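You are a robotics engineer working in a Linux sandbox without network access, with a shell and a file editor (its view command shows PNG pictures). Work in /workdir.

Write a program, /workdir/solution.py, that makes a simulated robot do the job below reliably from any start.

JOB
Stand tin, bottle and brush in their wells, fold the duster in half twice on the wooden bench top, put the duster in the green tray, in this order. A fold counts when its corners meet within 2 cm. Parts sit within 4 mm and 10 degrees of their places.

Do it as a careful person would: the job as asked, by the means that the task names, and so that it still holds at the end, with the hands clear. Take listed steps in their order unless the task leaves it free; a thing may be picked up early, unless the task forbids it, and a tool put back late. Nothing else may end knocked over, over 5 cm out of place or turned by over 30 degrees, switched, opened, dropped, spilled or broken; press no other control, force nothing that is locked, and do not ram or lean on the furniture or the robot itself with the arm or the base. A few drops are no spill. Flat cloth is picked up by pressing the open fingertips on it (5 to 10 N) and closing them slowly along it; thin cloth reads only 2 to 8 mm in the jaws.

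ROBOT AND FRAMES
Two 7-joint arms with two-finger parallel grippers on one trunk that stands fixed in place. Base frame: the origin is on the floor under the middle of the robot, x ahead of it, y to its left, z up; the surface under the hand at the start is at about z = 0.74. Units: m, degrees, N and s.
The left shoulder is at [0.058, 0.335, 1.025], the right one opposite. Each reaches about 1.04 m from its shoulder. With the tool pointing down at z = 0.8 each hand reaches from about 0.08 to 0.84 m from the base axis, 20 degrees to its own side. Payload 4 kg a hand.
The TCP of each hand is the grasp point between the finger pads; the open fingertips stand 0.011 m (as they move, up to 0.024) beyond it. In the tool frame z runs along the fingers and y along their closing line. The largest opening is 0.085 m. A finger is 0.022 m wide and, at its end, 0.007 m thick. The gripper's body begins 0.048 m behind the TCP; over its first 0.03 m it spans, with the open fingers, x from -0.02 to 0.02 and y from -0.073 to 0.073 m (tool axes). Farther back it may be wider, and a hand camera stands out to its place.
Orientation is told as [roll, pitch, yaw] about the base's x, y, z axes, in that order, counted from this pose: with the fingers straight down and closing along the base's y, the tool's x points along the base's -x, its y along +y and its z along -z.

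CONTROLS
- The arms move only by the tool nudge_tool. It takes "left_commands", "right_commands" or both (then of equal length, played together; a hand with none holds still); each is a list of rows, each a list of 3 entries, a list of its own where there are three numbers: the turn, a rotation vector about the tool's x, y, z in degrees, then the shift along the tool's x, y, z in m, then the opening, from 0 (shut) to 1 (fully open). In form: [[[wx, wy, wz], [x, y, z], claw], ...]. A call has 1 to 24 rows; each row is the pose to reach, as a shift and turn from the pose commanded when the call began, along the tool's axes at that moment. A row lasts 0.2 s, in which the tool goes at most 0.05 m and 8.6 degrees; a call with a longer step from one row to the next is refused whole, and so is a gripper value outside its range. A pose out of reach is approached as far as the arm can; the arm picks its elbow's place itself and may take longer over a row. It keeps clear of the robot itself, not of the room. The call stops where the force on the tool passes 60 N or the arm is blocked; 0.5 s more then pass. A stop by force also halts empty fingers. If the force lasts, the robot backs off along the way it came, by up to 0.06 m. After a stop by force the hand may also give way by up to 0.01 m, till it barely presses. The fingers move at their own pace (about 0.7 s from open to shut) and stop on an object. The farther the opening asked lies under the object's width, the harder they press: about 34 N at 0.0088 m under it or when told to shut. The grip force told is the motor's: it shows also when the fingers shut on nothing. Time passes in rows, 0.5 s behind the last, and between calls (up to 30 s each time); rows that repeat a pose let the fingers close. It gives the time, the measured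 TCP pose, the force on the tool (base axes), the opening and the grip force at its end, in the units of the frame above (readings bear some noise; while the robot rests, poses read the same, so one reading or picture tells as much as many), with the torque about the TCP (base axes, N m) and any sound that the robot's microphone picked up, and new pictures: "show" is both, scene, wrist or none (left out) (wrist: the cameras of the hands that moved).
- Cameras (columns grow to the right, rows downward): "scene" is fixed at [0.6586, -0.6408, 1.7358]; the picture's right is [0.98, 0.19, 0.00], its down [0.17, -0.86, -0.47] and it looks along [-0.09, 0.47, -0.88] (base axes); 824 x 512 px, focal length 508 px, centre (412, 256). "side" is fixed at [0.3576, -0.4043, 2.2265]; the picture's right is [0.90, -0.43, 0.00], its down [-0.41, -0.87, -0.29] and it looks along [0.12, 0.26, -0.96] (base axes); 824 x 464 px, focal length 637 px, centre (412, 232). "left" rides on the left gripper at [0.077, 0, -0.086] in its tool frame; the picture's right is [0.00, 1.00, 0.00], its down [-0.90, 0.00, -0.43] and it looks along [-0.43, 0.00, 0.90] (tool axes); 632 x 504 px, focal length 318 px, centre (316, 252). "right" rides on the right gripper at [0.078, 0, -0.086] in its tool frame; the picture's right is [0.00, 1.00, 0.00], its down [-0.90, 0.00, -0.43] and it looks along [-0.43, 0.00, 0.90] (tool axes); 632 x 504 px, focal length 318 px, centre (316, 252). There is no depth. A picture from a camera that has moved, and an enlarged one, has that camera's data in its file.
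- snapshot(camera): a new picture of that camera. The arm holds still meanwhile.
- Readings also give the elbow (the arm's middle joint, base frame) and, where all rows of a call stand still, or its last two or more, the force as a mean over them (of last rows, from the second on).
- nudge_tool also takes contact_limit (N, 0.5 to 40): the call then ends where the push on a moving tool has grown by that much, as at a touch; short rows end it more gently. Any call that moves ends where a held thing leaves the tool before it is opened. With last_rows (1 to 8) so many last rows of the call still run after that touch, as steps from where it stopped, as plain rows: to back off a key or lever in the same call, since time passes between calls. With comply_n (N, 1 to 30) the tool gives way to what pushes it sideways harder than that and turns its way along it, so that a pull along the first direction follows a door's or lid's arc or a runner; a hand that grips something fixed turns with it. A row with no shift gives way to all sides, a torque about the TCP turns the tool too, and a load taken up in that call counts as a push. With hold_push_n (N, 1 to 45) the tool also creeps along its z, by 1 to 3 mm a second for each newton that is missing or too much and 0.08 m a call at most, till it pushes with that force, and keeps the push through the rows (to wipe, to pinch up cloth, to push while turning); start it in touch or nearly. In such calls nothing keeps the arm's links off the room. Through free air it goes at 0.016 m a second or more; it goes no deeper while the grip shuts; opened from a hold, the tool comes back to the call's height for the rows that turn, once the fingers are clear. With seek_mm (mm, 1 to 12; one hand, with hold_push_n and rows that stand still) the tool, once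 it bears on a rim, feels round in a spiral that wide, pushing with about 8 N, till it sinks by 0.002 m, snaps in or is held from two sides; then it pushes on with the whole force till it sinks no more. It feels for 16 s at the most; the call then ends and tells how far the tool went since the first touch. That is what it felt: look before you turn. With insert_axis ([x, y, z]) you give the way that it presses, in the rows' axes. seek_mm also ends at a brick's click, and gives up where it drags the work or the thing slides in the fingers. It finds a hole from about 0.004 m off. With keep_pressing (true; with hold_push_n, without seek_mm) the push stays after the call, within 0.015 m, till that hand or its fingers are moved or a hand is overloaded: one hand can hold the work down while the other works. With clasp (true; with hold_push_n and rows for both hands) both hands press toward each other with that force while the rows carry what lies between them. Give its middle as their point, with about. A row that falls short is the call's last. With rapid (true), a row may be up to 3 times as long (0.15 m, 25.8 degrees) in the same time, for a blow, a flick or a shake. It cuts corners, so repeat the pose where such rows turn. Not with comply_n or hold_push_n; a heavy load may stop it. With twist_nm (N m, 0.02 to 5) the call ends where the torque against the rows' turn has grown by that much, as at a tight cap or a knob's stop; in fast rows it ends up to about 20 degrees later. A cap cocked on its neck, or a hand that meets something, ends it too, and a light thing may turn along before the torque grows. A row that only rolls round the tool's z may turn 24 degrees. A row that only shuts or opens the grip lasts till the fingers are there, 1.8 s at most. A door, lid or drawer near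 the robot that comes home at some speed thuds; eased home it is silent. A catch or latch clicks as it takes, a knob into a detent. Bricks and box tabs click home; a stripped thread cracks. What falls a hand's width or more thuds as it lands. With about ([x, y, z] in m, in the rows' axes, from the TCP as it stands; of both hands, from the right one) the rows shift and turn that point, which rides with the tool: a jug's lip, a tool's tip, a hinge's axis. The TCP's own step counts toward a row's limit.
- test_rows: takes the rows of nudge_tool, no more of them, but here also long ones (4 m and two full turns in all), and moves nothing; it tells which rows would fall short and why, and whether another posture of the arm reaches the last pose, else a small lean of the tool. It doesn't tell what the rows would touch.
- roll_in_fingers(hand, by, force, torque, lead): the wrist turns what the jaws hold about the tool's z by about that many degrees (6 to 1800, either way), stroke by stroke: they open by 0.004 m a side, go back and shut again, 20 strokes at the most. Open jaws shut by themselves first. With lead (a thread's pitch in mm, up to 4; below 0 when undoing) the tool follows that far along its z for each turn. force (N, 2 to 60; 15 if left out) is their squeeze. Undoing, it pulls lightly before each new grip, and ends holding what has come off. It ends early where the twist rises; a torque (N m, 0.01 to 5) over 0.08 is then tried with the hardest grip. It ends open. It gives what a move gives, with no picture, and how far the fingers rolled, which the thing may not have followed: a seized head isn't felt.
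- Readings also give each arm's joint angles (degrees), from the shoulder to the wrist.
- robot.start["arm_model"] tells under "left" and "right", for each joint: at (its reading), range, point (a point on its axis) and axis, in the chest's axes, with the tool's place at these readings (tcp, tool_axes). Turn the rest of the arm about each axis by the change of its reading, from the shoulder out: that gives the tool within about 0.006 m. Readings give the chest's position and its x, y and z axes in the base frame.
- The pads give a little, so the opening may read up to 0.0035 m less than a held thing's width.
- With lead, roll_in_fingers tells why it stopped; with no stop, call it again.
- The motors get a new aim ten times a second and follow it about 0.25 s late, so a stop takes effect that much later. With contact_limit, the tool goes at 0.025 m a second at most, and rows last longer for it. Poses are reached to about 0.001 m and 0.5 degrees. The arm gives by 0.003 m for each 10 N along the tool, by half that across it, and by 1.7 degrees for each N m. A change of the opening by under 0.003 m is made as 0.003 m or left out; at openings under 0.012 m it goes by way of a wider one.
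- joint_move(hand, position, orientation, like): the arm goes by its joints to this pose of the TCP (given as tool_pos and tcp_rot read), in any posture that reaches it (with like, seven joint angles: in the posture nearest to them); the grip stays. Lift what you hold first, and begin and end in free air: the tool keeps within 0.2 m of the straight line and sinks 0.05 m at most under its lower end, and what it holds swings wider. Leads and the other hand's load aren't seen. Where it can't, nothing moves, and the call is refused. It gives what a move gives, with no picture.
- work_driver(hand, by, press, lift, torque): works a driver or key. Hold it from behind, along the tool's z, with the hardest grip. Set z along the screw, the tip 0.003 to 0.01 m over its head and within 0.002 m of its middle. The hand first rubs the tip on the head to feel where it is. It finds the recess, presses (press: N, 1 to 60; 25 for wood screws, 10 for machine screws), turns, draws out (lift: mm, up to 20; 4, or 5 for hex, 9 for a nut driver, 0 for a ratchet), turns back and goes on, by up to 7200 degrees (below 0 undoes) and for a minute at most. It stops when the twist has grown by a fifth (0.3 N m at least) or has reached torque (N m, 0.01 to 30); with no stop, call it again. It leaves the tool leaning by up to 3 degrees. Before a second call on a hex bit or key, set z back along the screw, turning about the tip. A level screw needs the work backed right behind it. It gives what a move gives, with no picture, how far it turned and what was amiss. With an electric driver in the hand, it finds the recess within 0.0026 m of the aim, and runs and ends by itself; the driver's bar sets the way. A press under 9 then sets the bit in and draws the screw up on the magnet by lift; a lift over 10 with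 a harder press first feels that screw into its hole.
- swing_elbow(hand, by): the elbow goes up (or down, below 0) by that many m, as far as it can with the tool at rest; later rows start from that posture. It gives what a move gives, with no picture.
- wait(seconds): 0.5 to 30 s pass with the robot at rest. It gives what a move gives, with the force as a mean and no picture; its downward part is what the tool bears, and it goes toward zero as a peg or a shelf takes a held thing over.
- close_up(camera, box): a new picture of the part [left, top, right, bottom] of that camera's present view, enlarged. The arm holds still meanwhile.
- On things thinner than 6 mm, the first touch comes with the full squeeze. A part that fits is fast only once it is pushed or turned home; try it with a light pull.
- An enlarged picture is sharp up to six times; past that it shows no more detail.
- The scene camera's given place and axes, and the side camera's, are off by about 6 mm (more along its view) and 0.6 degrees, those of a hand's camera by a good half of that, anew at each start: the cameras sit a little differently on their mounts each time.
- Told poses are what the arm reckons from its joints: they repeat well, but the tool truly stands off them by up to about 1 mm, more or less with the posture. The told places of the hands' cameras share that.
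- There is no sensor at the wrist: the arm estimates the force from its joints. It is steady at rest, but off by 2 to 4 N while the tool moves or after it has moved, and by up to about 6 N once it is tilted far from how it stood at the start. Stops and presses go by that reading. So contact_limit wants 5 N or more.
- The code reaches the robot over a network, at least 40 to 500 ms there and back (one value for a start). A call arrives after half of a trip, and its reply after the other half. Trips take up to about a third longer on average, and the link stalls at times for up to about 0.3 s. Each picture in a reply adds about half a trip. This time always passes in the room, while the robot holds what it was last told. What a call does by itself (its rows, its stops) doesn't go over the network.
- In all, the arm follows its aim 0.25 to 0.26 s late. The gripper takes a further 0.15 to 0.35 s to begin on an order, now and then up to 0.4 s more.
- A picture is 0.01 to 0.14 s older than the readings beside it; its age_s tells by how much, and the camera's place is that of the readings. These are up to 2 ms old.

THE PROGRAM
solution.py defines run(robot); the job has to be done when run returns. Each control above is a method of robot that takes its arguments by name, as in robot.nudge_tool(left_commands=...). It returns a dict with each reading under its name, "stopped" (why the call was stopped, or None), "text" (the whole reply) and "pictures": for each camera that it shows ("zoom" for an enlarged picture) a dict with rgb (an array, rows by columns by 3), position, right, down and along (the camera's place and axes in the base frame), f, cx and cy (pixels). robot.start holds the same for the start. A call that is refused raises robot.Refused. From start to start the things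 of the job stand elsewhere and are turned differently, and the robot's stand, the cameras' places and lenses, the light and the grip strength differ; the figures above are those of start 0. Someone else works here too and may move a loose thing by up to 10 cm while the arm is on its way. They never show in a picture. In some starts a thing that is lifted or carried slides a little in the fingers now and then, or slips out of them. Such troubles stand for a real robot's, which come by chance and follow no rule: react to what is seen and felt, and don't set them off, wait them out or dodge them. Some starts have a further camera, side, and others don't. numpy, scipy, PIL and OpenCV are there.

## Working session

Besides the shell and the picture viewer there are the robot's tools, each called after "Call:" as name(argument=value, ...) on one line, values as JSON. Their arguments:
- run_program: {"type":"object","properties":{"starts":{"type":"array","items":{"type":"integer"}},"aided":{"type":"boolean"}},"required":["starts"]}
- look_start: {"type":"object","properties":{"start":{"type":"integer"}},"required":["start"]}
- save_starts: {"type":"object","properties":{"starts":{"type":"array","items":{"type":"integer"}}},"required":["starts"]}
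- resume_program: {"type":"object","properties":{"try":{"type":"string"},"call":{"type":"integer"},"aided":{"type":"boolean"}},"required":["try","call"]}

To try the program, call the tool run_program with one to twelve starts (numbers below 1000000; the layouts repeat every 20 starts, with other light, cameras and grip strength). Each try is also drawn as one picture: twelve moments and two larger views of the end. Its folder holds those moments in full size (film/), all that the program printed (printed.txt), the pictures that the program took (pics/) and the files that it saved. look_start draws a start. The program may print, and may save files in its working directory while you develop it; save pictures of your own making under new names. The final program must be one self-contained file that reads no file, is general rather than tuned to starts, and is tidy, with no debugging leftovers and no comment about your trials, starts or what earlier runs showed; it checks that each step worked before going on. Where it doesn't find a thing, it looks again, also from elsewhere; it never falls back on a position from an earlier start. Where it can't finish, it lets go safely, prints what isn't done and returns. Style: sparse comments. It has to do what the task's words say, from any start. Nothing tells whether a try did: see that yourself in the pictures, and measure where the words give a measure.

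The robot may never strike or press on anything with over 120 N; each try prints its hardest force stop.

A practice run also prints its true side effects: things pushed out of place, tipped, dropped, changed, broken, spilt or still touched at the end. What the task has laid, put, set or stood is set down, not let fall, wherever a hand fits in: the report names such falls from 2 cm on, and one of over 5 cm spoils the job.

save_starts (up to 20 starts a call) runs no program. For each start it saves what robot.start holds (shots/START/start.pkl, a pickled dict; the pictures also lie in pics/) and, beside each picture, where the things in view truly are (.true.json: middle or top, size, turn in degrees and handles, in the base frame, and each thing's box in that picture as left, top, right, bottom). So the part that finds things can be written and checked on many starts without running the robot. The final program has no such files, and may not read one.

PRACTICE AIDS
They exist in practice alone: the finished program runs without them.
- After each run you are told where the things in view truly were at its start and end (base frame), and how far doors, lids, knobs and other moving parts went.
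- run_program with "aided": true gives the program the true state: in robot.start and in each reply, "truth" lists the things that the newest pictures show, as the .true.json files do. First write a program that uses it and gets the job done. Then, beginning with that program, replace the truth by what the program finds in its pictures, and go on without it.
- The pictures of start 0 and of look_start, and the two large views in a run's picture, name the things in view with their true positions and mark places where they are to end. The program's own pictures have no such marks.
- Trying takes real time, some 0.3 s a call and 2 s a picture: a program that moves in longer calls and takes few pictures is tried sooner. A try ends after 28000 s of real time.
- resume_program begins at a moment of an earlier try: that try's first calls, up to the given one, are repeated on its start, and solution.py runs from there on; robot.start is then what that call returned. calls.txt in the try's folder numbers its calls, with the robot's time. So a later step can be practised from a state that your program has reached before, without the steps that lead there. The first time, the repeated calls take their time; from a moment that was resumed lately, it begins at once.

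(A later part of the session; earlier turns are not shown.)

View /workdir/v/m.png

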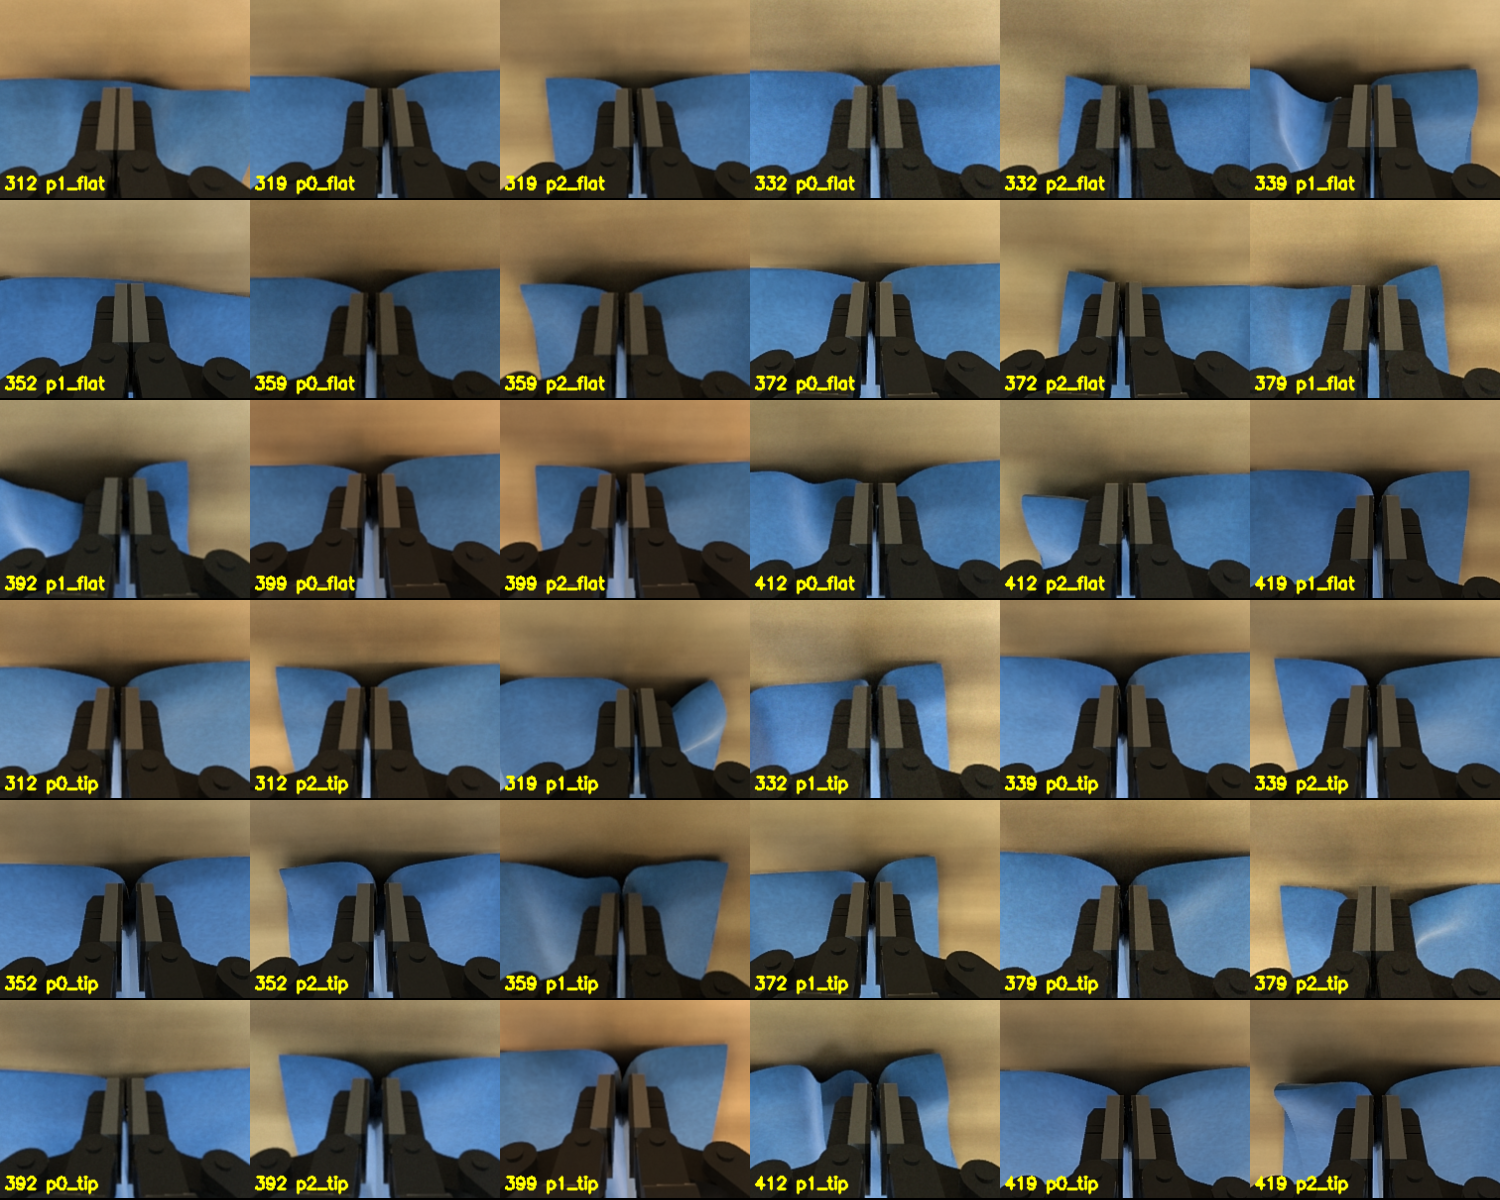

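```bash
cd /workdir && cat mkd.sh && wc -l dev/*.py && cat dev/c.py
```

```text
#!/bin/bash
cd /workdir; ./mk.sh dev/m.py dev/v.py dev/f.py dev/j.py dev/c.py dev/z.py "$@"
   113 dev/base.py
   291 dev/c.py
   183 dev/c_corner.py
   249 dev/c_direct0.py
   287 dev/c_direct1.py
   283 dev/c_direct2.py
   185 dev/c_old.py
   162 dev/c_tent0.py
   145 dev/c_tent1.py
   178 dev/c_tent2.py
   242 dev/c_tent3.py
   252 dev/c_tent4.py
    72 dev/d.py
    25 dev/e1.py
    38 dev/e10.py
    39 dev/e11.py
    28 dev/e12.py
    30 dev/e13.py
    35 dev/e14.py
    30 dev/e15.py
     9 dev/e16.py
    33 dev/e17.py
    21 dev/e18.py
    19 dev/e2.py
    41 dev/e3.py
    39 dev/e4.py
    40 dev/e5.py
    27 dev/e6.py
    23 dev/e7.py
    17 dev/e8.py
    26 dev/e9.py
   286 dev/f.py
   440 dev/j.py
   404 dev/j_old.py
    13 dev/lab.py
   152 dev/m.py
     8 dev/r1.py
     8 dev/r2.py
    22 dev/r3.py
     9 dev/r4.py
     8 dev/r5.py
    15 dev/res.py
   121 dev/v.py
   119 dev/x.py
    21 dev/x1.py
    35 dev/z.py
  4823 total


# Ways down to a line: distance ahead of it, height over it, share of the final tilt.
FIRST_FOLD = (0.21, 0.163, 0), (0.17, 0.118, 0.3), (0.042, 0.01, 1), (0.028, 0, 1), (0, 0, 1)
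SECOND_FOLD = (0.26, 0.152, 1), (0.165, 0.112, 1), (0.042, 0.01, 1), (0.028, 0, 1), (0, 0, 1)
SCOOP = (-0.04, 0.08, 1), (-0.035, 0.03, 1), (-0.028, 0, 1), (0, 0, 1)
INTO_TRAY = (0.26, 0.27, 0), (0.26, 0.15, 0.5), (0.18, 0.11, 1), (0.1, 0.032, 1), (0.015, 0.032, 1), (0, 0, 1)


class Span:
    """The hands on one line of the duster.

    p is the middle between their fingertips and turn the line's bearing from the right hand to the left one. Each
    hand leans toward the other by its splay, and ahead by its tilt; a tilted hand keeps its lower finger on the line.
    """

    def __init__(self, p, turn, half, yaws, splay=(0, 0), tilt=(0, 0), gap=0.0):
        self.p, self.turn, self.half, self.yaws = np.array(p, float), turn, half, yaws
        self.splay, self.tilt, self.gap = splay, np.array(tilt) * np.ones(2), gap

    def but(self, **changes):
        return Span(**{**vars(self), **changes})

    def moved(self, shift):
        return self.but(p=self.p + shift)

    def raised(self, height):
        return self.but(p=at(self.p, BENCH + height))

    @property
    def ahead(self):
        return heading(self.turn + 90)

    def __getitem__(self, hand):
        index, outward = HANDS.index(hand), heading(self.turn) * SIGN[hand]
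        pose = Pose(self.p + outward * self.half, self.turn + self.yaws[index],
                    self.ahead * self.tilt[index] - outward * self.splay[index], self.gap)
        closing = pose.axes[:, 1] * np.sign(pose.axes[:, 1] @ self.ahead)
        return pose.backed(reach(self.gap)).moved(closing * self.gap / 2 * min(self.tilt[index] / 20, 1))

    def drag(self, track):
        """The way down to this line that draws the hanging duster flat ahead of it."""
        return [self.but(tilt=self.tilt * share).moved(self.ahead * far + Z * high) for far, high, share in track]

    def area(self, half, start, end):
        grid = np.stack(np.meshgrid(np.linspace(-half, half, 7), np.linspace(start, end, 7), 0), -1).reshape(-1, 3)
        return self.p + grid @ spin(Z * self.turn).T


class ClothPlans(Stowing):
    """Choosing where the duster is laid and how it gets into the tray."""

    def is_bare(self, points):
        return self.on_top(points, 0.005).all() and not self.on_tray(points, 0.025).any()

    def room_along(self, hands, way):
        """The least clearance of the hands on a way and as they let go at its end."""
        end = way[-1].but(gap=0.036)
        return min(self.room(h, [span[h] for span in way] + [end[h], end[h].backed(0.045)]) for h in hands)

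    def strip_way(self, span):
        x = np.clip(0.55, self.low[0] + 0.22, self.high[0] - 0.17)
        ends = (span.but(p=[x, y, BENCH + 0.006], turn=90, tilt=12) for y in np.arange(-0.2, 0.3, 0.01))
        return max(ends, key=lambda end: self.is_bare(end.area(0.165, 0, 0.2)) - abs(end.p[1] - 0.04)).drag(FIRST_FOLD)

    def best_way(self, hands, options, least=-np.inf):
        """Of these pairs of cost and way, that with least cost and lack of room: its merit, below zero, and the way."""
        best = (-np.inf, None)
        for cost, way in sorted(options, key=lambda option: option[0]):
            if max(best[0], least) > -cost:
                break
            merit = 3 * min(self.room_along(hands, way) - 0.01, 0) - cost
            best = (merit, way) if merit > best[0] else best
        return best

    def packet_way(self, span):
        """How to lay the twice folded duster so that it lies well for its way into the tray."""
        entries, options = self.entries(), []
        for x, y, turn in product(np.arange(0.34, 0.7, 0.03), np.arange(-0.2, 0.3, 0.04), range(-20, 21, 10)):
            end = span.but(p=[x, y, BENCH + 0.011], turn=turn)
            if self.is_bare(end.area(0.09, -0.06, 0.23)):
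                rest = min(cost + 0.03 * np.linalg.norm(last.p - end.p) + 1e-4 * abs(last.turn - turn)
                           for cost, last in entries)
                options.append((rest, end))
        best, best_way = -0.5, None
        for rest, end in sorted(options, key=lambda option: option[0]):
            ways = [(5e-4 * (50 - sum(tilt)) + 5e-5 * abs(end.turn), end.but(tilt=tilt).drag(SECOND_FOLD))
                    for tilt in ((15, 35), (15, 25), (5, 20))]
            merit, way = self.best_way(HANDS, ways, best + rest + 0.002)
            if merit > best + rest + 0.002:
                scooping, scoop = self.scoop_way(end.p, end.turn)
                merit += scooping + self.tray_way(scoop[-1], entries, best - merit - scooping)[0]
                best, best_way = (merit, way) if merit > best else (best, best_way)
        if best_way is None:
            raise Trouble('the top has no room for the second fold')
        return best_way

    def scoop_way(self, spot, turn):
        """The way on which the right hand's lower finger slides under a fold."""
        span = Span(spot, turn, 0, (0, -180), gap=0.04).raised(0.006)
        return self.best_way(['right'], [(1e-3 * (40 - tilt), span.but(tilt=tilt).drag(SCOOP)) for tilt in (40, 34, 28)])

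    def entries(self):
        """For each bare wall of the tray, the cost and the line of leaving the duster after it has crossed that wall."""
        entries = []
        for side in (0, 90, -90):
            turn, options = wrap(self.tray.yaw + side + 90), []
            for tilt, far in product((32, 24, 16, 8, 0), (0.067, 0.058)):
                end = Span(self.tray.middle - heading(turn + 90) * far + Z * 0.009, turn, 0, (0, -180), tilt=tilt)
                options.append((4e-4 * (32 - tilt) + 0.067 - far, end.drag(INTO_TRAY[-3:])))
            merit, way = self.best_way(['right'], options)
            entries.append((-merit, way[-1]))
        return entries

    def drawn_way(self, span, end, lead, run):
        """The cost and the curve on which the duster trails behind the hand, over the tray's wall and in."""
        guides = [span.p, span.p - span.ahead * lead, end.p + end.ahead * run, end.p + end.ahead * 0.015]
        way, tail, cost = [span.moved(span.ahead * 0.003).raised(0.045)], span.p + span.ahead * 0.1, 0
        for t in np.linspace(0, 1, 17)[1:]:
            point = np.array([(1 - t) ** 3, 3 * t * (1 - t) ** 2, 3 * t * t * (1 - t), t ** 3]) @ guides
            tail = point + unit(at(tail - point, 0)) * 0.1
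            lag = wrap(bearing(tail - point) - 90 - end.turn)
            tilt = span.tilt + (end.tilt - span.tilt) * min(2 * t, 1)
            way.append(span.but(p=point, turn=end.turn + lag * (1 - t ** 4), tilt=tilt).raised(0.045))
            cost += 0.03 * np.linalg.norm(way[-1].p - way[-2].p) + 1e-4 * abs(way[-1].turn - way[-2].turn)
        swept = np.concatenate([s.area(0.08, 0, 0.16) for s in way])
        cost += 3 * max(0.012 - self.clearance(swept, 0), 0) + 0.03 * (1 - self.on_top(swept).mean())
        return cost + 1e-3 * max(abs(lag) - 8, 0), way + [end]

    def hung_way(self, span, end):
        """The cost and the way on which the duster is lifted over the things in their wells."""
        over = span.but(tilt=15)
        return 0.08, [over.moved(span.ahead * 0.08).raised(0.16), over.raised(0.275)] + end.drag(INTO_TRAY)

    def tray_way(self, span, entries, least=-np.inf):
        span, options = span.but(gap=0), []
        for cost, end in entries:
            if -cost > least:
                ways = [self.drawn_way(span, end, *curve) for curve in product((0.02, 0.12, 0.24), (0.15, 0.3, 0.45))]
                options += [(cost + more, way) for more, way in ways + [self.hung_way(span, end)]]
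        return self.best_way(['right'], options, least)


class Folding(ClothPlans):
    """Folding the duster twice and putting it in the tray."""

    def survey_cloth(self, near):
        def outlined(view):
            self.spot_tray(view)
            self.cloth = find_cloth(view, lambda p: self.on_top(p, -0.005), BENCH + 0.002)
            return self.cloth and self.cloth.whole

        def found(view):
            return outlined(view) or self.cloth and (view := self.overlook(self.cloth.centre, 0.4)) and outlined(view)

        if not self.search(near, found):
            raise Trouble('the duster is nowhere to be seen')
        return self.cloth

    def follow(self, hands, *spans, step=0.02):
        if len(hands) == 2:
            return self.move_both(*spans, step=step)
        return self.move(hands[0], *(span[hands[0]] for span in spans), step=step)

    def come_over(self, span):
        return all(self.go(hand, span.raised(0.12)[hand], alone=False) for hand in sorted(HANDS, key=self.is_parked))

    def come_down(self, span, cloth, sure):
        """Bring both hands just over the duster; tells whether it still lies as it was seen."""
        self.move_both(span.raised(0.05))
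        if not (sure or all(cloth.still_lies(self.look(hand), self.on_top) for hand in HANDS)):
            return False
        return not self.move_both(span)

    def pinch(self, span, push):
        """Press the open fingertips on the cloth, close them along it and lift it a little."""
        self.play({h: [span[h].backed(-0.0017 * i) for i in (1, 2, 3)] for h in HANDS}, hold_push_n=push)
        self.play({h: [self.pose(h).but(gap=gap) for gap in np.linspace(span.gap, 0, 7)[1:]] for h in HANDS},
                  hold_push_n=push)
        self.play({h: [self.pose(h).backed(0.00017 * push * i) for i in (1, 2, 3)] for h in HANDS})
        self.move_both(span.but(gap=0).raised(0.022), step=0.012)

    def unpinch(self, span):
        """Let go of a pinched ridge and spread it flat with the fingertips."""
        ajar = span.but(gap=0.036).raised(0.012)
        self.move_both(span.but(gap=0).raised(0.014), ajar, step=0.012)
        self.play({h: [ajar[h].backed(-0.0017 * i) for i in (1, 2, 3)] for h in HANDS}, hold_push_n=6)
        self.play({h: [self.pose(h).but(gap=gap) for gap in np.linspace(0.046, 0.084, 4)] for h in HANDS}, hold_push_n=6)
        self.move_both(span.but(gap=0.084).raised(0.03))

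    def shut(self, hand, span):
        self.play({hand: [span.but(gap=span.gap * share / 6)[hand] for share in (5, 4, 3, 2, 1, 0, 0)]})

    def lay(self, hands, way):
        """Take the duster along a way and let go at its end; a hand that loses it leaves the rest to the other."""
        stopped = self.follow(hands, way[0], step=0.025) or self.follow(hands, *way[1:])
        if stopped and 'left the tool' in stopped:
            here = self.pose(hands[0]).p
            nearest = np.argmin([np.linalg.norm(span[hands[0]].p - here) for span in way[:-1]])
            stopped = self.follow(hands, *way[nearest + 1:])
        short = self.pose(hands[0]).p - way[-1][hands[0]].p
        if short[2] > 0.04:
            raise Trouble('the duster could not be laid down')
        self.release(hands, way[-1].moved(short) if stopped else way[-1])

    def release(self, hands, span):
        span = span.but(gap=0.036)
        self.follow(hands, span.but(gap=0.013), span.but(gap=0.026), span)
        away = {h: span[h].backed(0.045) for h in hands}
        self.play({h: self.trace(self.pose(h), [pose], 0.015) + self.trace(pose, [pose.moved(Z * 0.05)])
                   for h, pose in away.items()})

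    def fold_once(self, cloth, sure):
        """Pinch the middles of two opposite edges, lift the duster by that line and lay it down doubled."""
        left, right = np.mean(cloth.side(3), 0), np.mean(cloth.side(1), 0)
        half = np.linalg.norm(left - right) / 2 - 0.02
        span = Span((left + right) / 2, bearing(left - right), half, (-4, -184), gap=0.04).raised(0.0075)
        if not (self.come_over(span) and self.come_down(span, cloth, sure)):
            return cloth.centre
        self.pinch(span, 7.5)
        if min(map(self.width, HANDS)) < ONE_RIDGE:
            self.unpinch(span)
            return cloth.centre
        span = span.but(half=SIDE / 2 - 0.02, gap=0, yaws=(0, -180))
        self.move_both(span.raised(0.172), step=0.025)
        way = self.strip_way(span)
        self.lay(HANDS, way)
        return way[-1].p + way[-1].ahead * SIDE / 4

    def fold_again(self, cloth, sure):
        """Pinch both layers at the middles of the long edges, lift the duster and lay it down doubled again."""
        along = unit(cloth.corners[3] - cloth.corners[2])
        middle, across = cloth.corners.mean(0) - along * 0.0023, np.cross(along, Z)
        loose, spine = cloth.edge(middle, -across) + across * 0.021, cloth.edge(middle, across) - across * 0.023
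        half = np.linalg.norm(spine - loose) / 2
        span = Span((loose + spine) / 2, bearing(across), half, (180, -180), (10, 20), gap=0.04).raised(0.014)
        held = span.but(half=half + 0.001, gap=0)
        way = self.packet_way(held)
        self.go('left', self.parked('left'), alone=False)
        # With its elbow out, the right wrist stays bent while the hand leans ahead.
        self.repose('right', span.raised(0.2)['right'], ELBOW_OUT)
        if not (self.come_over(span) and self.come_down(span, cloth, sure)):
            return cloth.centre
        self.pinch(span, 18)
        if self.width('left') < FOUR_LAYERS < self.width('right'):
            # The hand that has both layers raises a ridge in both, and the other one grips that.
            self.move_both(held.raised(0.06), held.raised(0.022), step=0.012)
            wide = span.but(gap=0.05).raised(0.019)
            self.follow(['left'], wide.but(gap=0.02), wide)
            self.shut('left', wide)
        if self.width('right') < FOUR_LAYERS or self.width('left') < ONE_RIDGE:
            self.unpinch(span)
            return cloth.centre
        self.move_both(held.raised(0.172), step=0.025)
        self.lay(HANDS, way)
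        return way[-1].p + way[-1].ahead * SIDE / 4

    def put_away(self, cloth, sure):
        """Slide one finger under the second fold, grip it and take the duster into the tray."""
        hand, along = 'right', unit(cloth.corners[2] - cloth.corners[1])
        inward = np.cross(Z, along)
        scooping, scoop = self.scoop_way(cloth.edge(cloth.centre, -inward) + inward * 0.009, bearing(along))
        merit, way = self.tray_way(scoop[-1], self.entries())
        if scooping + merit < -0.2:
            raise Trouble('no hand has room to take the duster into the tray')
        if not (self.go(hand, scoop[0][hand]) and (sure or cloth.still_lies(self.look(hand), self.on_top))):
            return cloth.centre
        self.follow([hand], *scoop[1:3], step=0.03)
        self.follow([hand], scoop[3], step=0.006)
        self.shut(hand, scoop[3])
        if self.width(hand) < FOUR_LAYERS:
            self.release([hand], scoop[3])
            return cloth.centre
        self.lay([hand], way)
        return self.tray.middle

    def in_tray(self, cloth):
        local = self.tray.local(cloth.outline) - self.tray.local(self.tray.middle)
        return abs(local[:, :2]).max() < 0.107

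    def duster(self):
        spot, before = self.cloth.centre if self.cloth else None, None
        for _ in range(10):
            cloth = self.survey_cloth(spot)
            if cloth.folds is None:
                raise Trouble('the duster does not lie neatly')
            if cloth.folds == 2 and self.in_tray(cloth):
                return
            sure = before is not None and abs(cloth.corners - before.corners).max() < 0.006
            spot, before = (self.fold_once, self.fold_again, self.put_away)[cloth.folds](cloth, sure), cloth
        raise Trouble('the duster could not be gripped')
```

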